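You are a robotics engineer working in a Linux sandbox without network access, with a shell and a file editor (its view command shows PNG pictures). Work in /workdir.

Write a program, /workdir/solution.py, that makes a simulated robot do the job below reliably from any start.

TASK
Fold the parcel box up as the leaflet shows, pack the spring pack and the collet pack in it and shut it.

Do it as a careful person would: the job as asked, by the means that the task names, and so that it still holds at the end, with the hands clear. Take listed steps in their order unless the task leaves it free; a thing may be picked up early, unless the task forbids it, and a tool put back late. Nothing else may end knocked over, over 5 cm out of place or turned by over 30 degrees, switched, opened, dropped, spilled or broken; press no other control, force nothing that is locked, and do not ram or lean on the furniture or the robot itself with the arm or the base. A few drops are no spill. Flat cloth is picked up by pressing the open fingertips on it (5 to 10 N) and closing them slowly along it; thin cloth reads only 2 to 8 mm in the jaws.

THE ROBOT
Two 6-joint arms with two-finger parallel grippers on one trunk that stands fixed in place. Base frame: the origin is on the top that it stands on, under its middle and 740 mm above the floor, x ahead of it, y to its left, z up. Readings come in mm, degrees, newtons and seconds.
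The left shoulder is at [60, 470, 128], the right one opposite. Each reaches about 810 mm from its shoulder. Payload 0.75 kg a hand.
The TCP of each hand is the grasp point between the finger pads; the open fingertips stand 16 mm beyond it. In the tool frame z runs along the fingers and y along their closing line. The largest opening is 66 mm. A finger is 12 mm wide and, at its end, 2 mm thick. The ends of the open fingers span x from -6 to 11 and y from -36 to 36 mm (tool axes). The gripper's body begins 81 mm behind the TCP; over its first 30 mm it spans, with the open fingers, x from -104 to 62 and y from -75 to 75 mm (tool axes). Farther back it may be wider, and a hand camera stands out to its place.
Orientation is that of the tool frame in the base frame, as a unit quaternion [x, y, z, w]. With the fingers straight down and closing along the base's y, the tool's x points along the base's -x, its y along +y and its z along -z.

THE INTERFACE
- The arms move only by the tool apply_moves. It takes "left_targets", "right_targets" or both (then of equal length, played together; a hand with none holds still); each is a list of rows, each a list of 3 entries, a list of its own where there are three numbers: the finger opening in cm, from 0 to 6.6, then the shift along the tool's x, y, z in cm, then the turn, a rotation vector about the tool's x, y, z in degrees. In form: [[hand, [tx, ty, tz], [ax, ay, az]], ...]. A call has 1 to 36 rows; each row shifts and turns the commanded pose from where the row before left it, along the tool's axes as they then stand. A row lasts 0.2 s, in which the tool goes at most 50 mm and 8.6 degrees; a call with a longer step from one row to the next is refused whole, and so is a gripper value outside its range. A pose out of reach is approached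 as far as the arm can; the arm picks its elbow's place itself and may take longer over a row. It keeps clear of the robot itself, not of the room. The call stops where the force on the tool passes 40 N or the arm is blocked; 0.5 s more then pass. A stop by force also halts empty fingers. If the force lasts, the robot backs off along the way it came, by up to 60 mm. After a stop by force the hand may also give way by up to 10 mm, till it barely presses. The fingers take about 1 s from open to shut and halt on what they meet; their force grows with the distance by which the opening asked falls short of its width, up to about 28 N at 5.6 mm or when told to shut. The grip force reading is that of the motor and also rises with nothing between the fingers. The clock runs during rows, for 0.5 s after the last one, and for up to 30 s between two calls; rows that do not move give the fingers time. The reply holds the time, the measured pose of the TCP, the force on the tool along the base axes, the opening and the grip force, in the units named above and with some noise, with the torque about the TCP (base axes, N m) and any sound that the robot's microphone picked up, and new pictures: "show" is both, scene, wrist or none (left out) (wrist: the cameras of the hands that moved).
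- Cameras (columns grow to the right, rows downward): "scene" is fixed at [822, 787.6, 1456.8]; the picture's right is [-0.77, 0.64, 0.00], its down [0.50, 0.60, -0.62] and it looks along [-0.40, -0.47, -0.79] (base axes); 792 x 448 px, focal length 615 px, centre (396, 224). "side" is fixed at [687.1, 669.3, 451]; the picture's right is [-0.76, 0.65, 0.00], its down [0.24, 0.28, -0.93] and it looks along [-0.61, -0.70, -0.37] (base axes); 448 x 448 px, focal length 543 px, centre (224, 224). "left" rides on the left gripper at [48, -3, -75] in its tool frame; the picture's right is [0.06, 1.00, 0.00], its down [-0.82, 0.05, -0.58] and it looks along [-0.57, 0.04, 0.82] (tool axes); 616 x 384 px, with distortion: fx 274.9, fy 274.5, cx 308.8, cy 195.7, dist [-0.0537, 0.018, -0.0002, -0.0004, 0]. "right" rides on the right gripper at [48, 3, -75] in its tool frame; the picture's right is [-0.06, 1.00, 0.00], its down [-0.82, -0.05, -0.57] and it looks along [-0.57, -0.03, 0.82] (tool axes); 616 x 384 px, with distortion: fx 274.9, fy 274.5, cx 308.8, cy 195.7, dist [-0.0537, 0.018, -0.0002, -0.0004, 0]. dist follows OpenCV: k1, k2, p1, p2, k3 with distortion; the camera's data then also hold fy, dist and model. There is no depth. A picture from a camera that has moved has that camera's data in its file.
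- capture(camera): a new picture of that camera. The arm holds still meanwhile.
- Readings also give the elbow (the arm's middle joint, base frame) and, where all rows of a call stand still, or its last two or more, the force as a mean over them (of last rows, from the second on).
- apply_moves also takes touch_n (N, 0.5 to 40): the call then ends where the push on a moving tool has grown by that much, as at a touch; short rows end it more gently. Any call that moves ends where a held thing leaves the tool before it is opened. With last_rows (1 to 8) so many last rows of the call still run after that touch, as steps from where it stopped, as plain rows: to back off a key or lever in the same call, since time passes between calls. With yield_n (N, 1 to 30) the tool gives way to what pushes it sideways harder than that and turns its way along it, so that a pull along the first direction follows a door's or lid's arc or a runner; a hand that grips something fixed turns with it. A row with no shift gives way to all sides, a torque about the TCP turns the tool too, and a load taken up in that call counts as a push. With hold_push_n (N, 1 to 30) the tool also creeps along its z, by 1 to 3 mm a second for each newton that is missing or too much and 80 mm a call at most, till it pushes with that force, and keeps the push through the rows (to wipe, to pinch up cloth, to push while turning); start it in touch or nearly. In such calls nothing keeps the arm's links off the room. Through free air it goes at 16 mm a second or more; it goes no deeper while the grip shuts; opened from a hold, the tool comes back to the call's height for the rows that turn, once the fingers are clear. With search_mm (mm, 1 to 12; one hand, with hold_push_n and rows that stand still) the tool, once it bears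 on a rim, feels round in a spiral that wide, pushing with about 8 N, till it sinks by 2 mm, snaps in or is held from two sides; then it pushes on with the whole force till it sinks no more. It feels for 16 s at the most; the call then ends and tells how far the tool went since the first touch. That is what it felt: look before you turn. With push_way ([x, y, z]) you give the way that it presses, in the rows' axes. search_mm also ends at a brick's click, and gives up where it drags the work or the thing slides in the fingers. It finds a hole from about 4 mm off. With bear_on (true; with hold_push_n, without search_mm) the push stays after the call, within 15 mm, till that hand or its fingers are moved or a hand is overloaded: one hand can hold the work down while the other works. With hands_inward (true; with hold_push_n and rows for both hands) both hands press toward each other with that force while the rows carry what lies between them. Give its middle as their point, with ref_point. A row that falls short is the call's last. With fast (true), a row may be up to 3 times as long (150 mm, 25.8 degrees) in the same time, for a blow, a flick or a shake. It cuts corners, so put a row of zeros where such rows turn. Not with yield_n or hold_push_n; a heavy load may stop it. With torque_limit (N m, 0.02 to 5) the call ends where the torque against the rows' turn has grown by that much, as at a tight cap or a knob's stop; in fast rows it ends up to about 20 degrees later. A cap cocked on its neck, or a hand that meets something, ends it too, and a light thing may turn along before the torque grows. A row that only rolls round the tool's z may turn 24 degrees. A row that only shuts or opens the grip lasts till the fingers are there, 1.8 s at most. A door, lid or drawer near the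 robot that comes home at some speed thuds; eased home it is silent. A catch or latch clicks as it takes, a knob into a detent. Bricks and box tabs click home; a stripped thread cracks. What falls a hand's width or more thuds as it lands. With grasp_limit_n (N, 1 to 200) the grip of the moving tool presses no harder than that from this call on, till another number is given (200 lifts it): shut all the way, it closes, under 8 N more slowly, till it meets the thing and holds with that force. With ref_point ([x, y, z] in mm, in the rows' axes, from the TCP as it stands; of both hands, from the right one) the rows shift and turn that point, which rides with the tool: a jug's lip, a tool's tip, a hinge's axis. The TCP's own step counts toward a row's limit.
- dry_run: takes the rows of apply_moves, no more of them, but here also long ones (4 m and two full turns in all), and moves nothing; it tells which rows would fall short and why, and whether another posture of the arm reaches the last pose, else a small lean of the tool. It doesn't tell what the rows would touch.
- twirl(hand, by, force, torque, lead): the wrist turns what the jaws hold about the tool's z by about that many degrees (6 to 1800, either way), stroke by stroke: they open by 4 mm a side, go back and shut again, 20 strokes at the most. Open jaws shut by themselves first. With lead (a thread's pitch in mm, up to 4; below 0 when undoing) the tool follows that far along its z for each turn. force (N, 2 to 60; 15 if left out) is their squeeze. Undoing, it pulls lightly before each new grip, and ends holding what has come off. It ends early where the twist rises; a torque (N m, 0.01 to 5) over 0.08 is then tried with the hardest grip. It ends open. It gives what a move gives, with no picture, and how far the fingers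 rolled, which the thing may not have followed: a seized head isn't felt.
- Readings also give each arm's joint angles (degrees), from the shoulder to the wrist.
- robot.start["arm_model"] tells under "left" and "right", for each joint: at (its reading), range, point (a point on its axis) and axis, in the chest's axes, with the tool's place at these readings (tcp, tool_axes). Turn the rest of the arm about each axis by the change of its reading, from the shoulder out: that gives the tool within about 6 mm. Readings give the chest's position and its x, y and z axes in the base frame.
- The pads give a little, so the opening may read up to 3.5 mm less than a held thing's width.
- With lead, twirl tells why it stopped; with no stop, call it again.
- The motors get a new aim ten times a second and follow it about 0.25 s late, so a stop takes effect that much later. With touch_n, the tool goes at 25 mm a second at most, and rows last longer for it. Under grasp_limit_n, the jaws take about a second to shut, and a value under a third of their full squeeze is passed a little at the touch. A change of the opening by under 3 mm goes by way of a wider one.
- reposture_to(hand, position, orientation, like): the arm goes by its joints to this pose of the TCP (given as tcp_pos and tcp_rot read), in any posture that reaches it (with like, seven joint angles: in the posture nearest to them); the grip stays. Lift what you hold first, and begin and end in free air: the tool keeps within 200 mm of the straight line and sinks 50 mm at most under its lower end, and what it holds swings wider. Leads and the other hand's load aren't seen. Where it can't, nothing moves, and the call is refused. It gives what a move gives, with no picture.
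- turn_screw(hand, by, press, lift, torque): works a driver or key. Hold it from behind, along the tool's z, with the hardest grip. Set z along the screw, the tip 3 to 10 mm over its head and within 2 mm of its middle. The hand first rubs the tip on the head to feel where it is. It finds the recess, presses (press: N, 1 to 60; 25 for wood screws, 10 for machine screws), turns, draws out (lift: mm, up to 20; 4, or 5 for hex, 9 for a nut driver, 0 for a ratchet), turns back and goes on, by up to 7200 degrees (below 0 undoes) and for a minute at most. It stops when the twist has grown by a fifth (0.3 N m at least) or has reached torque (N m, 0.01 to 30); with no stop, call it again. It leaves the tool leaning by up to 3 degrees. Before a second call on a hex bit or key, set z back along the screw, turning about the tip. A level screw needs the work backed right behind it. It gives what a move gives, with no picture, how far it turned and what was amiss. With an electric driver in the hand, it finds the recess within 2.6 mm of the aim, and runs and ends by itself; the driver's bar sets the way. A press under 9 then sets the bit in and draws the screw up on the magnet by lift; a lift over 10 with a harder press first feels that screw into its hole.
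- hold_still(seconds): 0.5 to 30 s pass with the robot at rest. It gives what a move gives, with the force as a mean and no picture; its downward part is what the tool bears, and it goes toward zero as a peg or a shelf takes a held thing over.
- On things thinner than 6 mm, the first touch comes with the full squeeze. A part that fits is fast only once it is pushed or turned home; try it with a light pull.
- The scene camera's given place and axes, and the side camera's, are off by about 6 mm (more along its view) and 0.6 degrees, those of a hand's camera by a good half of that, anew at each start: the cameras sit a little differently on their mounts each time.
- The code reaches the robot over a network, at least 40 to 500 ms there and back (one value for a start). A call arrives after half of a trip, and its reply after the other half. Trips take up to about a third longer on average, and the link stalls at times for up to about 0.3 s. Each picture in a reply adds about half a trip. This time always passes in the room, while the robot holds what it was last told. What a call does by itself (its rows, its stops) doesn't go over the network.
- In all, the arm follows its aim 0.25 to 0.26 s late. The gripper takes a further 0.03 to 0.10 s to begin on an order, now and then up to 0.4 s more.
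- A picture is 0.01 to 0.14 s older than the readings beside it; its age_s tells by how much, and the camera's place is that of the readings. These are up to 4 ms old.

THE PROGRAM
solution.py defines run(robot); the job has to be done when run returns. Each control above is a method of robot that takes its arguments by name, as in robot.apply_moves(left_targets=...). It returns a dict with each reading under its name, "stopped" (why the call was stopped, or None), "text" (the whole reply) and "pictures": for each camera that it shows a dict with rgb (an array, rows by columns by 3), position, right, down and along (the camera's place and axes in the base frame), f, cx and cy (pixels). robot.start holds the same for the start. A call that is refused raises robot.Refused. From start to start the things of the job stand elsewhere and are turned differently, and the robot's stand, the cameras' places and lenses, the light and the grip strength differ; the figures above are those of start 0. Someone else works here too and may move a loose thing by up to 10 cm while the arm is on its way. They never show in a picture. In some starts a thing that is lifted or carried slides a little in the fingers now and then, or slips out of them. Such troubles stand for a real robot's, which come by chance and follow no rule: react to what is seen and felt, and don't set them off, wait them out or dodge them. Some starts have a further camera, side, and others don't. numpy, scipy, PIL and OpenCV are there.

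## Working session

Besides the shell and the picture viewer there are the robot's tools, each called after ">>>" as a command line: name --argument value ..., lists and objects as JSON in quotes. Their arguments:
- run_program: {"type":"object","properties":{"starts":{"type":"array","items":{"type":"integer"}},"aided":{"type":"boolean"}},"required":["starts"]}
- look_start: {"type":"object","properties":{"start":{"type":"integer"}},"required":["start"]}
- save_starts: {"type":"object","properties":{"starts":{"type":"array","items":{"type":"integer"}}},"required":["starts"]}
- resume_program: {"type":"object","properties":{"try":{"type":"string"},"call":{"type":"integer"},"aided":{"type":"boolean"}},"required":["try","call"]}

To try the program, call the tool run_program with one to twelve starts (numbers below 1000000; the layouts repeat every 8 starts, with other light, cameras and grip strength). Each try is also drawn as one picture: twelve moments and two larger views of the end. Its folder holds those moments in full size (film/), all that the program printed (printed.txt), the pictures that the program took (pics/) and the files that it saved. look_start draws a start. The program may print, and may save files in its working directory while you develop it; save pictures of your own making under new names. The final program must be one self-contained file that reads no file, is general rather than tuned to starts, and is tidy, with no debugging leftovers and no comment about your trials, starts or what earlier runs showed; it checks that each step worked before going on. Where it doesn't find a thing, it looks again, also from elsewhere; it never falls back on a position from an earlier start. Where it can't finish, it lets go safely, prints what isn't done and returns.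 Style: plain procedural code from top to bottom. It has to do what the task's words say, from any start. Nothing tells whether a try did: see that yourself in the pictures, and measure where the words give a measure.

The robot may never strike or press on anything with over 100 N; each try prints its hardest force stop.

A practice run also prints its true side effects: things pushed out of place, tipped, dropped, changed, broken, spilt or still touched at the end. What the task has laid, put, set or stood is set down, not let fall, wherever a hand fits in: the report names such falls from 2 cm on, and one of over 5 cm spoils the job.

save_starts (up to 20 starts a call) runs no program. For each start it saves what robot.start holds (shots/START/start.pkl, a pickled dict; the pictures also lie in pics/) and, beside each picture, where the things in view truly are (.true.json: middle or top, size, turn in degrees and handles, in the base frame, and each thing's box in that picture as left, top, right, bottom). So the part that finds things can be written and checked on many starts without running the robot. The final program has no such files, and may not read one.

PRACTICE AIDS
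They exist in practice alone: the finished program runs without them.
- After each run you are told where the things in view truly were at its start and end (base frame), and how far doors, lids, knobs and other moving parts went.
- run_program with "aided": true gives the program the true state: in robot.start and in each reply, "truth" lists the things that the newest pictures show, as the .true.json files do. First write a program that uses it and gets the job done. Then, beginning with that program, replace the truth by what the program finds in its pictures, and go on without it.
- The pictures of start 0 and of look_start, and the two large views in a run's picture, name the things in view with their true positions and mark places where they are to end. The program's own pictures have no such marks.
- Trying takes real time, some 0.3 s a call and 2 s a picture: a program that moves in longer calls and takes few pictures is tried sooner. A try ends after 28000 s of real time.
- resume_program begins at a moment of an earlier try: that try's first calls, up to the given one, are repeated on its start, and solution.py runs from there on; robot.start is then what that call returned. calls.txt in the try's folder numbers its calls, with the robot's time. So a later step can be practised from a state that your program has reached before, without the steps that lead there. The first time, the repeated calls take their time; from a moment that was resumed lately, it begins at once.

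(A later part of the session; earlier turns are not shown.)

View /workdir/m.png

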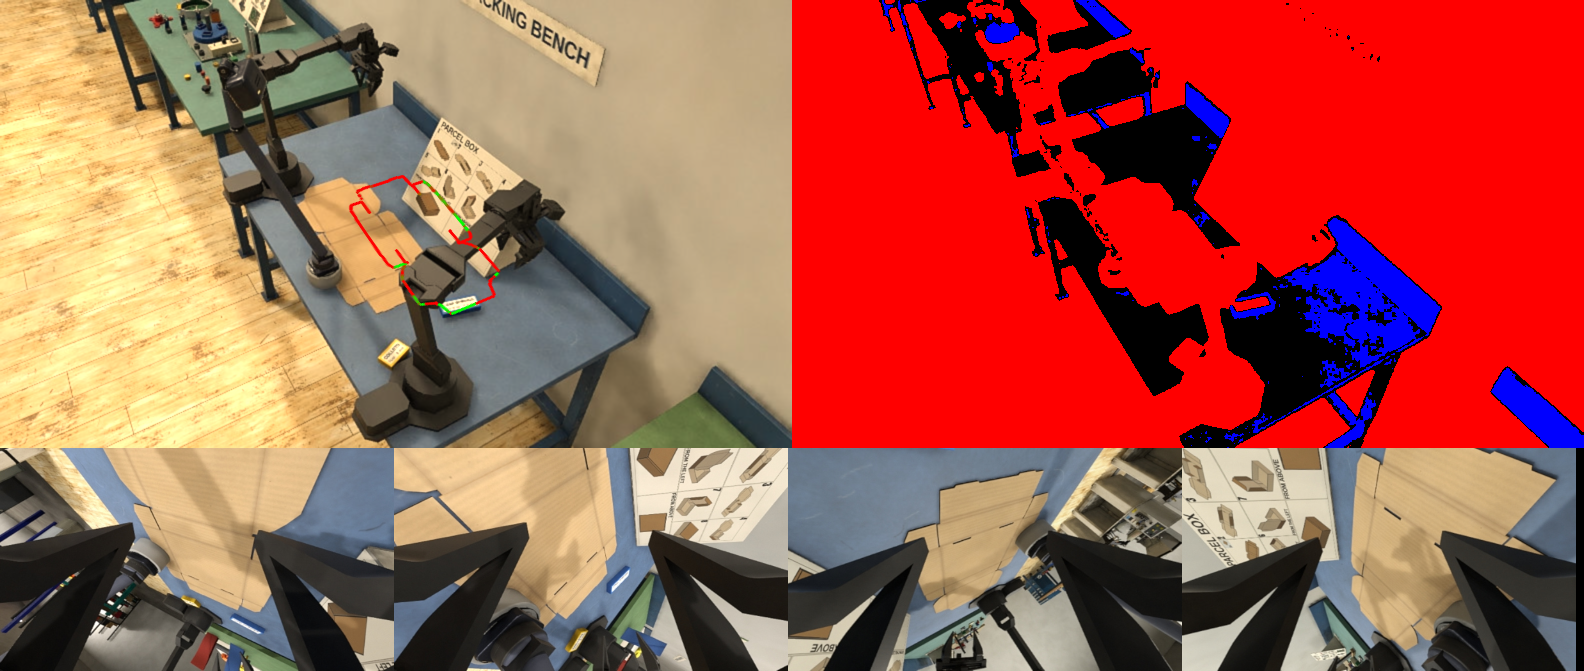

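```bash
cd /workdir; ls; ls dev; wc -l dev/*.py | tail -50
```

```text
__pycache__
blank_avg.png
cache
cal2.pkl
dev
keep
m.png
m2.png
pics
runs
shots
solution.py
start0
story.txt
a_core.py
b_card.py
build.sh
c_see.py
core0.py
core1.py
d_steps.py
dbg.py
design.py
e_lid.py
exp1.py
exp10.py
exp11.py
exp12.py
exp13.py
exp14.py
exp15.py
exp16.py
exp17.py
exp18.py
exp19.py
exp2.py
exp20.py
exp21.py
exp22.py
exp23.py
exp3.py
exp4.py
exp5.py
exp6.py
exp7.py
exp8.py
exp9.py
exp_cal.py
f_main.py
film.py
final.sh
fit0.py
fit1.py
fit2.py
fit3.py
fit4.py
g_run.py
h_head.py
kin.py
lint.py
margins.sh
mk_looks.py
mock.py
resume.sh
scan.py
sights.pkl
t_cal.py
t_fall.py
t_fall2.py
t_hook.py
t_lib.py
t_look.py
t_mixed.py
t_model.py
t_moves.py
t_ov.py
t_pack.py
t_prep.py
t_s71.py
t_show.py
t_sights.py
t_tr.py
t_tuck.py
t_tuck2.py
t_w2.py
t_wing.py
t_x.py
trace.py
truthfit.py
util.py
    21 dev/exp21.py
    35 dev/exp22.py
    47 dev/exp23.py
    44 dev/exp3.py
    11 dev/exp4.py
     9 dev/exp5.py
    38 dev/exp6.py
    15 dev/exp7.py
    17 dev/exp8.py
    24 dev/exp9.py
    29 dev/exp_cal.py
   143 dev/f_main.py
    21 dev/film.py
    61 dev/fit0.py
    70 dev/fit1.py
    16 dev/fit2.py
    32 dev/fit3.py
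    44 dev/fit4.py
    16 dev/g_run.py
     5 dev/h_head.py
     6 dev/kin.py
    18 dev/lint.py
    26 dev/mk_looks.py
   106 dev/mock.py
    26 dev/scan.py
    21 dev/t_cal.py
    12 dev/t_fall.py
     9 dev/t_fall2.py
    43 dev/t_hook.py
    33 dev/t_lib.py
    32 dev/t_look.py
    18 dev/t_mixed.py
    33 dev/t_model.py
    15 dev/t_moves.py
     9 dev/t_ov.py
    18 dev/t_pack.py
    16 dev/t_prep.py
    17 dev/t_s71.py
    13 dev/t_show.py
    17 dev/t_sights.py
    14 dev/t_tr.py
    11 dev/t_tuck.py
    11 dev/t_tuck2.py
    19 dev/t_w2.py
    23 dev/t_wing.py
    10 dev/t_x.py
    15 dev/trace.py
    28 dev/truthfit.py
    20 dev/util.py
  3942 total
```

```bash
cd /workdir; cat dev/c_see.py
```

```text
# ---- Seeing ----

def make_rims():
    """A map of the flat blank's panels (1 mm a pixel), and points along their rims: panel, place, way out, cut or creased."""
    chart, rims = np.full((620, 320), 255, np.uint8), []
    for i, (name, (_, _, _, outline)) in enumerate(PANELS.items()):
        poly = np.array(outline, float)
        cv2.fillPoly(chart, [np.int32((poly + CHART) * 16)], i, shift=4)
        sense = np.sign(cv2.contourArea(np.float32(poly), True))
        for p, q in zip(poly, np.roll(poly, -1, 0)):
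            length = np.linalg.norm(q - p)
            way = (q - p) / length
            creases = [n for n, (parent, point, out, _) in PANELS.items()
                       if parent and name in (n, parent) and np.abs((np.array([p, q]) - point) @ out).max() < 0.01]
            if length > 12 and name not in creases:
                rims += [[i, *(p + s * way), sense * way[1], -sense * way[0], not creases]
                         for s in np.linspace(3, length - 3, int(length / 5))]
    return chart, np.array(rims)


SURE = 0.45  # the support from which a fit of the box needs no further search
CHART = np.array([160, 390])  # the box's middle on the map
MAP, RIMS = make_rims()


def all_panels(box, folds):
    return np.array([box @ panel_pose(name, folds) for name in PANELS])


def pixel(image, uv, outside=0):
    """The image's values at these pixels."""
    u, v = np.rint(uv[..., 0]).astype(int), np.rint(uv[..., 1]).astype(int)
    inside = (u >= 0) & (v >= 0) & (u < image.shape[1]) & (v < image.shape[0])
    return np.where(inside, image[v * inside, u * inside], outside)


def given_pose(picture):
    return mat(picture['position'], ortho(np.column_stack([picture[k] for k in ('right', 'down', 'along')])))


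def warmth(rgb):
    """How much redder than blue a colour is: above 0 for card, below 0 for the bench."""
    return (rgb[..., 0] - rgb[..., 2]) / (rgb.sum(-1) + 30)


def camera_traits(pictures):
    """Colour gains that give card its usual tone in this camera, and the pixels that its own fingers leave free."""
    rgb = np.float32([cv2.GaussianBlur(p['rgb'], (0, 0), 1) for p in pictures])
    gain = np.float32([200, 174, 134]) / np.median(rgb[(warmth(rgb) > 0.03) & (rgb.max(-1) > 80)], 0)
    fingers = np.uint8((rgb * gain).max((0, 3)) < 140) * (len(pictures) > 1)
    return gain, cv2.dilate(cv2.morphologyEx(np.uint8(fingers), cv2.MORPH_OPEN, np.ones((7, 7))), np.ones((9, 9))) == 0


def make_view(picture, T, gain, free):
    """A picture with its camera, and maps of what looks like card and what like the bench."""
    rgb = cv2.GaussianBlur(np.float32(picture['rgb']) * gain, (0, 0), 0.7)
    return dict(T=T, rgb=rgb, f=np.array([picture['f'], picture.get('fy', picture['f'])]), centre=np.array([picture['cx'], picture['cy']]),
                dist=picture.get('dist', np.zeros(5)), free=free, card=free & (warmth(rgb) > 0.05), bench=free & (warmth(rgb) < -0.04))


def project(view, T, points):
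    """The pixels at which a camera at pose T shows these points."""
    p = (points - T[:3, 3]) @ T[:3, :3]
    x = p[..., :2] / np.maximum(p[..., 2:], 1)
    r = np.minimum((x * x).sum(-1, keepdims=True), 3)
    return view['centre'] + view['f'] * x * (1 + r * (view['dist'][0] + r * view['dist'][1]))


def depth_along(poses, eye, ways):
    """How far along each ray, in its own lengths, the first panel lies."""
    eyes, ways = np.einsum('pi,pij->pj', eye - poses[:, :3, 3], poses[:, :3, :3]), ways @ poses[:, :3, :3]
    t = (1.5 - eyes[:, 2:]) / np.where(np.abs(ways[..., 2]) > 1e-6, ways[..., 2], 1e-6)
    hit = pixel(MAP, eyes[:, None, :2] + t[..., None] * ways[..., :2] + CHART, 255) == np.arange(len(poses))[:, None]
    return np.where(hit & (t > 0), t, np.inf).min(0)


def rim_points(poses, panel, local):
    return np.einsum('nij,nj->ni', poses[panel, :3, :3], local) + poses[panel, :3, 3]


def outline(view, T, poses, rims=RIMS):
    """The rim points that should show as edges: panel, place on it, pixel, way out in the picture, and whether no card lies beyond."""
    panel, eye, cut = rims[:, 0].astype(int), T[:3, 3], rims[:, 5] > 0
    middle, out = np.c_[rims[:, 1:3], np.full(len(rims), 1.5)], np.c_[rims[:, 3:5], np.zeros(len(rims))]
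    sight = middle - np.einsum('pi,pij->pj', eye - poses[:, :3, 3], poses[:, :3, :3])[panel]
    aside = cross(cross(out, UP), sight)
    aside *= (np.sign((aside * out).sum(1)) / np.linalg.norm(aside, axis=1))[:, None]
    local = middle + 1.5 * np.where(cut[:, None], np.sign(aside) * UP, aside)
    points, ahead, beyond = (rim_points(poses, panel, p) for p in (local, local + cross(out, UP), local + 2.5 * aside))
    uv, distance = project(view, T, points), np.linalg.norm(sight, axis=1)
    normal = (project(view, T, ahead) - uv)[:, ::-1] * [1, -1]
    normal *= (np.sign(((project(view, T, beyond) - uv) * normal).sum(1)) / (np.linalg.norm(normal, axis=1) + 1e-9))[:, None]
    before, behind = ((depth_along(poses, eye, p - eye) - 1) * distance for p in (points, beyond))
    keep = ((points - eye) @ T[:3, 2] > 30) & (pixel(view['free'], uv) > 0) & (before > -2) & (behind > np.where(cut, -2, 15))
    return panel[keep], local[keep], uv[keep], normal[keep], np.isinf(behind[keep])


def find_edges(view, uv, normal, width):
    """The likeliest edge of card along each normal, and how surely it is one (0 to 1)."""
    steps = np.arange(-width - 2.5, width + 2.6, 0.5)
    line = uv[:, None] + steps[:, None] * normal[:, None]
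    rgb = np.mean([cv2.remap(view['rgb'], np.float32(line + s * normal[:, None, ::-1] * [1, -1]), None, cv2.INTER_LINEAR,
                             borderMode=cv2.BORDER_REPLICATE) for s in (-2, -1, 0, 1, 2)], 0)
    warm, change = warmth(rgb), (rgb[:, 3:-5] - rgb[:, 5:-3]) / (rgb[:, 4:-4].mean(2, keepdims=True) + 30)
    cooler = np.clip((warm[:, :-8] - warm[:, 8:] - 0.04) / 0.08, 0, 1) * (warm[:, 8:] < 0.05)
    strength = 2.5 * cooler * (change[..., 0] - change[..., 2]) + (1 - cooler) * np.abs(change.mean(2))
    before, peak, after, steps = strength[:, :-2], strength[:, 1:-1], strength[:, 2:], steps[5:-5]
    sound = (peak >= np.maximum(before, after)) & (warm[:, :-10] > 0.05) & pixel(view['free'], line[:, 5:-5])
    best = np.arange(len(uv)), (peak * sound * (1 - 0.5 * (steps / width) ** 2)).argmax(1)
    shift = steps + 0.25 * (after - before) / np.maximum(2 * peak - before - after, 1e-3) * sound
    return shift[best], np.clip((peak * sound - 0.03) / 0.2, 0, 1)[best]


def support(views, box, folds, width=2.5):
    """How well the views bear out this state of the box, and how many edge points they should show."""
    poses, scores = all_panels(box, folds), []
    for view in views:
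        _, _, uv, normal, _ = outline(view, view['T'], poses)
        if len(uv):
            scores += list(find_edges(view, uv, normal, width)[1] - 0.25 - 0.5 * pixel(view['bench'], uv - (width + 1) * normal))
    return sum(scores), len(scores)


def shifted(box, a, b, turn):
    return box @ mat([a, b, 0], rotm([0, 0, turn]))


def search_box(views, box, folds, reach, turns, margin):
    """The place near box where most of its outline has card inside and bench outside, and how much of it does."""
    grid = np.arange(-reach, reach + 1, margin)
    shifts = np.stack(np.meshgrid(grid, grid, [0]), -1).reshape(-1, 1, 3)
    best = -1e9, box
    for turn in np.radians(turns):
        B, score = shifted(box, 0, 0, turn), 0
        poses = all_panels(B, folds)
        for view in views:
            panel, local, _, normal, clear = outline({**view, 'free': view['free'] | True}, view['T'], poses, RIMS[::3])
            points, normal = rim_points(poses, panel, local)[clear], normal[clear]
            uv = project(view, view['T'], points + shifts)
            step = normal * (margin * view['f'][0] / np.linalg.norm(points - view['T'][:3, 3], axis=1))[:, None]
            score = score + ((pixel(view['card'], uv - step) & pixel(view['bench'], uv + step)) - pixel(view['bench'], uv - step)).sum(1)
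        if score.max() > best[0]:
            best = score.max(), mat(shifts[score.argmax(), 0]) @ B
    return best


def fit_edges(views, box, folds, loose, slack, widths, used=RIMS):
    """Fit the box's place, the loose creases (name: degrees) and the cameras (slack: mm, degrees) to the edges in the views."""
    names = [n for n in loose if n in PANELS]
    spread = np.r_[np.array(loose.get('box', (0, 0)))[[0, 0, 1]] * [1, 1, np.pi / 180], [loose[n] for n in names],
                   np.tile(np.repeat([slack[0], np.radians(slack[1])], 3), len(views))]

    def state(x):
        x = x * spread
        return (shifted(box, *x[:3]), {**folds, **{n: folds[n] + d for n, d in zip(names, x[3:])}},
                [v['T'] @ mat(c[:3], rotm(c[3:])) for v, c in zip(views, x[3 + len(names):].reshape(-1, 6))])

    def offsets(x):
        B, angles, cameras = state(x)
        poses = all_panels(B, angles)
        return np.concatenate([((project(v, T, rim_points(poses, panel, local)) - uv) * normal).sum(1)
                               for v, T, (panel, local, uv, normal, _) in zip(views, cameras, rims)])

    x, unit_steps = np.zeros(len(spread)), np.eye(len(spread))
    for width in widths:
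        B, angles, cameras = state(x)
        rims = [outline(v, T, all_panels(B, angles), used) for v, T in zip(views, cameras)]
        edges = [find_edges(v, uv, normal, width) for v, (_, _, uv, normal, _) in zip(views, rims) if len(uv)]
        shift, sure = np.concatenate(edges + [np.zeros((2, 0))], 1)
        J = np.column_stack([offsets(x + 0.01 * e) / 0.01 for e in unit_steps])
        step, noise = np.zeros(len(x)), max(0.7, width / 4)
        for scale in (3, 2, 1, 1):
            weight = sure / (1 + ((J @ step - shift) / noise / scale) ** 2) ** 2 / (2 * noise) ** 2
            H = J.T @ (J * weight[:, None]) + unit_steps
            step = np.linalg.solve(H, J.T @ (weight * shift) - x)
        x += step
    B, angles, cameras = state(x)
    return dict(box=B, folds=angles, cameras=cameras, cover=np.linalg.inv(H) * np.outer(spread, spread),
                seen=sure[np.abs(J @ step - shift) < 1.2].sum(), expected=len(sure))


def hangs_on(name, creases):
    """Whether a panel moves with any of these creases."""
    return name is not None and (name in creases or hangs_on(PANELS[name][0], creases))


def fit_state(views, box, guess, creases):
    """The box's place and these creases' angles, sought from a guess: how well the views bear them out, and both.

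    A free crease springs back to under 75 degrees. One that is guessed to be held further over keeps its angle, save the lid's."""
    folds, free = guess, [name for name in PANELS if name in creases and (guess[name] < 75 or name == 'lid')]
    firm = RIMS[~np.array([hangs_on(name, free) for name in PANELS])[RIMS[:, 0].astype(int)]]
    box = fit_edges(views, box, folds, {'box': (10, 3)}, (0.3, 0.06), (12, 8, 5, 3), firm if len(firm) > 200 else RIMS)['box']
    for span in (90, 16)[:len(free) + 1]:
        for name in free:
            angles = [guess[name], folds[name], *(a for a in range(0, 73, 4) if abs(a - folds[name]) <= span)]
            states = [{**folds, name: a} for a in angles]
            if name == 'lid' and 'back' in free and span == 90:
                states += [{**folds, 'back': b, 'lid': a} for b in range(0, 49, 8) for a in range(0, 41, 4)]
            folds = max(states, key=lambda f: support(views, box, f, 3)[0] - min(abs(f[name] - guess[name]) / 3, 9))
        fit = fit_edges(views, box, folds, {'box': (5, 2), **dict.fromkeys(free, 5)}, (0.5, 0.1), (4, 3, 2))
        box, folds = fit['box'], {**folds, **{name: np.clip(fit['folds'][name], -3, 95 if name == 'lid' else 74) for name in free}}
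    score, points = support(views, box, folds)
    return score / max(points, 150), box, folds


def locate(views, box, guesses, creases):
    """The best fit from any of these guesses at the folds: at first near the box's last place, then far and wide."""
    def best():
        return fits[np.argmax([fit[0] + 0.03 * (i % len(guesses) == 0) for i, fit in enumerate(fits)])]

    fits = [fit_state(views, box, folds, creases) for folds in guesses]
    if best()[0] < SURE:
        fits += [fit_state(views, search_box(views, box, folds, 130, range(-24, 25, 3), 7)[1], folds, creases) for folds in guesses]
    for shift in ((6, 0), (-6, 0), (0, 6), (0, -6)):
        if best()[0] < SURE:
            fits += [fit_state(views, shifted(best()[1], *shift, 0), folds, creases) for folds in guesses]
    return best()


def camera_pose(h, q):
    return fk(S[h], q + S[h]['off'])[0] @ S[h]['mount']


def calibrate(shots, box):
    """Correct each arm's model from views (hand, joints, picture) of the flat blank; give the blank's place and how many views agree."""
    spread = np.r_[np.tile(np.r_[np.full(6, 0.035), 5, 5, 0.006, 0.006, 3, 3, 6, 0.006, 0.006, 0.006], 2), 100, 100, 0.5]

    def state(x):
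        x = x * spread
        return {h: (y[:6], mat([*y[6:8], 0]) @ turned(S[h]['pt'][0] * [1, 1, 0], [*y[8:10], 0]),
                    S[h]['mount'] @ mat(y[10:13], rotm(y[13:])))
                for h, y in zip(HANDS, x[:32].reshape(2, 16))}, shifted(box, *x[32:])

    def camera(h, q, off, stand, mount):
        return stand @ fk(S[h], q + S[h]['off'] + off)[0] @ mount

    def misses(x):
        arms, B = state(x)
        errors = [(inv(B @ T) @ camera(h, q, *arms[h]), L) for h, q, T, L in sights]
        return np.concatenate([L @ np.r_[D[:3, 3], rotv(D[:3, :3])] for D, L in errors] + [x])

    x = np.zeros(len(spread))
    for rough in (True, False):
        (arms, B), sights = state(x), []
        for h, q, picture in shots:
            view = make_view(picture, camera(h, q, *arms[h]), *S[h]['traits'])
            near = search_box([view], B, S['folds'], 64, np.arange(-9, 10, 1.5), 8)[1] if rough else B
            slack, widths = ((12, 4), (16, 12, 8, 6, 4, 3, 2, 2)) if rough else ((6, 1.2), (6, 4, 3, 2, 2))
            fit = fit_edges([view], near, S['folds'], {}, slack, widths)
            if fit['seen'] > 50:
                cover = fit['cover'][-6:, -6:] + np.diag(np.repeat([0.2, 0.001], 3) ** 2)
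                sights.append((h, q, inv(near) @ fit['cameras'][0], np.linalg.cholesky(np.linalg.inv(cover)).T))
        result = least_squares(misses, least_squares(misses, x, loss='soft_l1').x, loss='cauchy', f_scale=2.5)
        x = result.x
    agree = [s[0] for s, miss in zip(sights, result.fun[:-len(x)].reshape(-1, 6)) if np.abs(miss).max() < 3]
    S['dbg'] = result, sights  # DEBUG
    return (*state(x), min(agree.count(h) for h in HANDS))


def correct_arm(h, off, stand, mount):
    """Build the errors that were found into an arm's model."""
    A = S[h]
    A.update(off=A['off'] + off, goal=A['goal'] + off, mount=mount, pt=at(stand, A['pt']), ax=A['ax'] @ stand[:3, :3].T,
             lim=A['lim'] + np.c_[np.maximum(off, 0), np.minimum(off, 0)], **{k: stand @ A[k] for k in ('stand', 'T', 'cmd')})


def from_base(points):
    """The level way from the front hand's shoulder to these points."""
    return (points - S[S['F']]['pt'][0]) * [1, 1, 0]


def search_pack(view, name, centre, reach, cell, floor):
    """Where a pack shows, by its white label in a coloured rim or, upturned, by its plain outline: how clearly, and its pose.

    Up to half of its rim may be hidden by the arm's base."""
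    length, strong, weak = PACKS[name]
    tint = np.log((view['rgb'][..., strong] + 10) / (view['rgb'][..., weak] + 10))
    maps = np.dstack([np.abs(tint) + (view['rgb'].max(2) < 90), tint]).astype(np.float32)
    grid = np.arange(-reach - 60, reach + 61, cell)
    plane = np.stack(np.meshgrid(grid, grid, [0]), -1)[:, :, 0]

    def along_sides(image, inset):
        """For each place of the pack, the image's mean on strips so far inside its two ends and the halves of its two sides."""
        ends, sides = (cv2.blur(image, tuple(int(w / cell) | 1 for w in window)) for window in ((2, 30), (length / 3, 2)))
        return np.array([np.roll(ends, round(s * (length / 2 - inset) / cell), 1) for s in (1, -1)] +
                        [np.roll(sides, (round(s * (22.5 - inset) / cell), round(t * length / 4 / cell)), (0, 1))
                         for s in (1, -1) for t in (1, -1)])

    best = 0, None
    for yaw in np.radians(np.arange(0, 180, 2 * cell)):
        T = mat([*centre[:2], floor], rotm([0, 0, yaw]))
        top, foot = (cv2.remap(maps, np.float32(project(view, view['T'], at(T, plane) + z * UP)), None, cv2.INTER_LINEAR) for z in (18, 0))
        rim = along_sides(top[..., 1], 2.5)
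        hidden = along_sides(np.float32(np.linalg.norm(from_base(at(T, plane)), axis=-1) < 72), 8) > 0.25
        label = np.where(hidden, 0.4 * (hidden.sum(0) < 4), rim - along_sides(top[..., 0], 8))
        around = np.minimum(along_sides(top[..., 1], -3), along_sides(foot[..., 1], -3))
        plain = np.minimum(rim, along_sides(foot[..., 1], 2.5)) - around.clip(0.3)
        score = np.maximum(label.min(0) + 0.3 * label.mean(0), plain.min(0)) * (np.hypot(plane[..., 0], plane[..., 1]) <= reach)
        S['dbg'] = label.min(0).max(), plain.min(0).max()  # DEBUG
        if score.max() > best[0]:
            best = score.max(), T @ mat(plane.reshape(-1, 3)[score.argmax()])
    return best
```

```bash
cd /workdir; cat dev/f_main.py; cat dev/g_run.py; cat dev/t_s71.py; cat dev/t_lib.py; ls shots | tr '\n' ' '
```

```text
# ---- The job ----

def glance(hands):
    """Fresh views from these hands' cameras."""
    play({h: [] for h in hands}, show='wrist')
    return [make_view(S['last']['pictures'][h], camera_pose(h, S[h]['q']), *S[h]['traits']) for h in hands]


def scene_view():
    r = S['robot'].capture(camera='scene')
    record(r)  # DEBUG
    picture = r['pictures']['scene']
    return make_view(picture, given_pose(picture), *camera_traits([picture]))


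def go_to_rest(height=0):
    """Take the hands to where their cameras overlook the box; the lid hand keeps above a lid that may stand half open."""
    over_lid = 110 if 35 < S['folds']['back'] + S['folds']['lid'] < 100 else height
    hover(F=(raised(rest_pose(S['F']), height), 66), K=(raised(rest_pose(S['K']), over_lid), 66))


def let_go():
    """Take the load off the hands, open them and draw them clear."""
    def ease(h):
        return true_pose(h), S[h]['grip']

    def release(h):
        width = S['last'][h + '_grip_width']
        return None, min(66, width + 14) if S[h]['grip'] < width - 0.8 else S[h]['grip']

    def back_off(h):
        return goal(h) @ mat([0, 0, -35]), None

    def rise(h):
        return raised(goal(h), np.clip(160 - at(goal(h), HULL)[:, 2].min(), 0, 150)), None

    for aim in (ease, release, back_off, rise):
        for h in HANDS:
            try:
                move({h: [aim(h)]}, step=10, rest=3)
            except Mishap as mishap:
                print(f'While letting go: {mishap}.')


def survey():
    """Find the blank, and learn from views of it where each hand truly is."""
    view = scene_view()
    finds = [search_box([view], plan_frame(210, 0, yaw), S['folds'], 150, range(-30, 31, 3), 10) for yaw in (0, np.pi)]
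    _, box = max(finds, key=lambda find: find[0])
    shots = []
    for q in np.radians(SURVEY):
        n = 1 + int(max(np.degrees(np.abs(q - S[h]['goal']).max()) for h in HANDS) / 7)
        play({h: [(p, 66) for p in np.linspace(S[h]['goal'], q, n + 1)[1:]] for h in HANDS}, rest=2, free=HANDS, show='wrist')
        shots += [(h, S[h]['q'], S['last']['pictures'][h]) for h in HANDS]
    for h in HANDS:
        S[h]['traits'] = camera_traits([picture for hand, _, picture in shots if hand == h])
    arms, box, agreeing = calibrate(shots, box)
    if agreeing < 5:
        raise Mishap('the views of the flat blank do not agree')
    for h in HANDS:
        correct_arm(h, *arms[h])
    S['box'], (S['F'], S['K']) = box, HANDS if box[1, 1] > 0 else HANDS[::-1]
    calibrated(agreeing)  # DEBUG


def look(guesses, creases=()):
    """Find the box and measure these creases; if it is not where it was, seek it in the scene picture and look from higher up."""
    expected = guesses[0], S['box']  # DEBUG
    for height in (0, 60, 110):
        attempt('drawing the hands back', go_to_rest, height)
        fit, box, folds = locate(glance(HANDS), S['box'], guesses, creases)
        looked(creases, fit, box, folds, expected)  # DEBUG
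        if fit > SURE - 0.12:
            S['box'], S['folds'] = box, folds
            return
        S['box'], creases = search_box([scene_view()], S['box'], folds, 150, range(-30, 31, 3), 8)[1], PANELS
    raise Stuck('the box cannot be made out')


def attempt(what, step, *args):
    """Run a step; if it goes wrong, let go and say so."""
    try:
        step(*args)
        return True
    except Mishap as mishap:
        print(f'Trouble with {what}: {mishap}.')
        trace()  # DEBUG
        let_go()
        return False


def bring_to(nearest, farthest, b):
    """Have the box square to the robot, so far ahead of the mast and b toward the front hand, where both hands have room."""
    side, margin = np.sign(S['box'][1, 1]), min(14, (farthest - nearest) / 2)
    for _ in range(4):
        x = S['box'][0, 3]
        place = plan_frame(np.clip(x, nearest + margin, farthest - margin), b * side, np.pi * (side > 0))
        if nearest <= x <= farthest and abs(S['box'][1, 3] - b * side) < 9 and apart(place, S['box'])[1] < 3:
            return
        attempt('sliding the box', slide_box if S['folds']['front'] > 75 else slide_blank, place)
        look([S['folds']])


def secure(what, place, outcome, step, *args):
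    """Repeat a step till it has worked. The outcome gives the usual and the least angle of each crease that it bends."""
    for _ in range(5):
        if place:
            bring_to(*place)
        guesses = [{**S['folds'], **{name: usual for name, (usual, _) in outcome.items()}}, S['folds']]
        smooth = attempt(what, step, *args)
        look(guesses[::1 if smooth else -1] if outcome else guesses[:1], outcome)
        if (smooth or outcome) and all(S['folds'][name] >= least for name, (_, least) in outcome.items()):
            return
    raise Stuck(f'{what} keeps going wrong')


# Joint angles from which the hands' cameras survey the flat blank.
SURVEY = [[-21, -24, 144, 57, 90, 50], [23, 3, 115, 33, 87, -85], [46, 16, 81, 15, 86, -128],
          [108, 1, 124, -50, 75, -54], [114, -7, 128, -53, 71, 24], [63, -8, 118, 30, 55, 72], [55, -11, 111, 6, 72, -36]]


def stages():
    """The job's steps: what each does, where the box has to be for it, its outcome, and its function."""
    middle, forward, ways = (206, 218, -20), (220, 232, 66), (1, -1)
    open_lid = {'back': (25, 12), 'lid': (0, -9)}
    latched = {'front': (90, 80), 'top': (84, 0), 'inner': (95, 0),
               **{name: (89, 0) for s in ways for name in (('side', s), ('ear', s, 1))}}
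    return [('the far side wall', (160, 197, -25), {('side', 1): (66, 55)}, fold_side, 1),
            ('the near side wall', (219, 231, -32), {('side', -1): (66, 55)}, fold_side, -1),
            *[('an ear', middle, {('ear', s, e): (71, 55)}, fold_ear, s, e) for e in ways for s in (-1, 1)],
            ('the crease of the inner wall', middle, {'front': (1, -9), 'top': (61, 45)}, crease_top),
            ('the front wall', middle, {'front': (48, 38), 'top': (50, 35)}, raise_front),
            ('the inner wall', middle, latched, roll_front),
            ('the tabs', None, {}, lock_tabs),
            ('the back wall', forward, {**open_lid, 'flap': (0, -9), **{('ear', s, -1): (82, 0) for s in ways}}, raise_back),
            *[('a wing', forward, {**open_lid, ('wing', s): (56, 40)}, crease_wing, s) for s in ways],
            ('the flap', forward, {**open_lid, 'flap': (60, 40)}, crease_flap),
            ('packing the spring pack', None, {}, fill_box, 'spring'),
            ('packing the collet pack', None, {}, fill_box, 'spring', 'collet'),
            ('tucking the wings in', forward, {'back': (90, 75), 'lid': (59, 40), **{('wing', s): (87, 0) for s in ways}}, tuck_wings),
            ('shutting the lid', None, {'lid': (91, 84), 'flap': (89, 75)}, tuck_flap)]


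def run(robot):
    begin(robot)
    steps = stages()
    try:
        if not any(attempt('the survey', survey) for _ in range(3)):
            raise Stuck('the flat blank cannot be made out')
        look([S['folds']])
        while steps:
            secure(*steps[0])
            steps.pop(0)
        print('The box is folded, packed and shut.')
    except (Stuck, Mishap, np.linalg.LinAlgError) as trouble:
        let_go()
        print(f'Giving up, as {trouble}. Not done: ' + ', '.join(dict.fromkeys(step[0] for step in steps)) + '.')
import sys; sys.path.insert(0,'dev')
from t_lib import *
run=sys.argv[1]
L=load(run)
sc=[l for l in L if 'scene' in (l['r'].get('pictures') or {})][0]['r']['pictures']['scene']
view=make_view(sc,given_pose(sc),*camera_traits([sc]))
finds=[search_box([view], plan_frame(210, 0, yaw), S['folds'], 150, range(-30, 31, 3), 10) for yaw in (0, np.pi)]
for sc_,B in finds: print(sc_,B[:2,3],np.degrees(np.arctan2(B[1,1],B[0,1])))
print('gain',camera_traits([sc])[0])
box=max(finds,key=lambda f:f[0])[1]
ims=[overlay(view,view['T'],box,S['folds'],1,False)]
m=np.uint8(np.dstack([view['bench'],view['card']*0,view['card']])*255); ims.append(m)
sh=[l for l in L if 'left' in (l['r'].get('pictures') or {})][:7]
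for h in HANDS:
    ims+=[cv2.resize(l['r']['pictures'][h]['rgb'][:,:,::-1],None,fx=.64,fy=.58) for l in sh[1:5:3]]
a=np.hstack(ims[:2]); b=np.hstack(ims[2:]); b=cv2.copyMakeBorder(b,0,0,0,a.shape[1]-b.shape[1],0)
cv2.imwrite('m.png',np.vstack([a,b]))
import sys,pickle,importlib.util,numpy as np,time,cv2,glob
sys.path.insert(0,'dev')
from util import LAY
sp=importlib.util.spec_from_file_location('sol','solution.py'); M=importlib.util.module_from_spec(sp); sp.loader.exec_module(M)
globals().update({k:getattr(M,k) for k in dir(M) if not k.startswith('__')})
def err(B,T):
    D=inv(T)@B; return np.r_[D[:2,3],np.degrees(np.arctan2(D[1,0],D[0,0]))].round(2)
def load(run):
    D=pickle.load(open(glob.glob(f'runs/{run}*/log.pkl')[0] if '_' not in run else f'runs/{run}/log.pkl','rb'))
    for r in [D['start']]+[l['r'] for l in D['log']]:
        for p in (r.get('pictures') or {}).values():
            if np.ndim(p['rgb'])<3: p['rgb']=cv2.imdecode(p['rgb'],1)[:,:,::-1].copy()
    class R: start=D['start']
    begin(R); S['folds']={k:0. for k in PANELS}; DBG['G']=D.get('G',np.eye(4))
    return D['log']
def overlay(v,T,box,folds,sc=1,flip=True):
    im=cv2.resize(np.uint8(np.clip(v['rgb'][:,:,::-1],0,255)),None,fx=sc,fy=sc,interpolation=cv2.INTER_CUBIC if sc>=1 else cv2.INTER_AREA)
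    panel,local,uv,n,clear=outline(v,T,all_panels(box,folds))
    f,real=find_edges(v,uv,n,2.5) if len(uv) else ([],[])
    for u,r,d,k in zip(uv,real,f,n):
        cv2.circle(im,tuple(np.int32(((u+.5)*sc-.5)*16)),14,(0,int(255*r),int(255*(1-r))),-1,cv2.LINE_AA,4)
    return im[::-1,::-1].copy() if flip else im
def cached(run):
    D=pickle.load(open(f'cache/{run}.pkl','rb'))
    shots=D['shots'] if D['shots']['left'] else pickle.load(open('cache/049_start31.pkl','rb'))['shots']
    tr={h:camera_traits([p for q,p in shots[h]]) for h in HANDS}
    for l in D['looks']: l['views']=[make_view(l['pics'][h],l['cams'][h],*tr[h]) for h in HANDS]
    return D['looks']
def sheet(ims,cols,name='m.png'):
    h=max(i.shape[0] for i in ims); w=max(i.shape[1] for i in ims)
    ims=[cv2.copyMakeBorder(i,0,h-i.shape[0],0,w-i.shape[1],0) for i in ims]
    while len(ims)%cols: ims.append(ims[0]*0)
    cv2.imwrite(name,np.vstack([np.hstack(ims[i:i+cols]) for i in range(0,len(ims),cols)]))
0 1 10 11 12 13 14 15 2 3 4 5 6 7 8 9 
```

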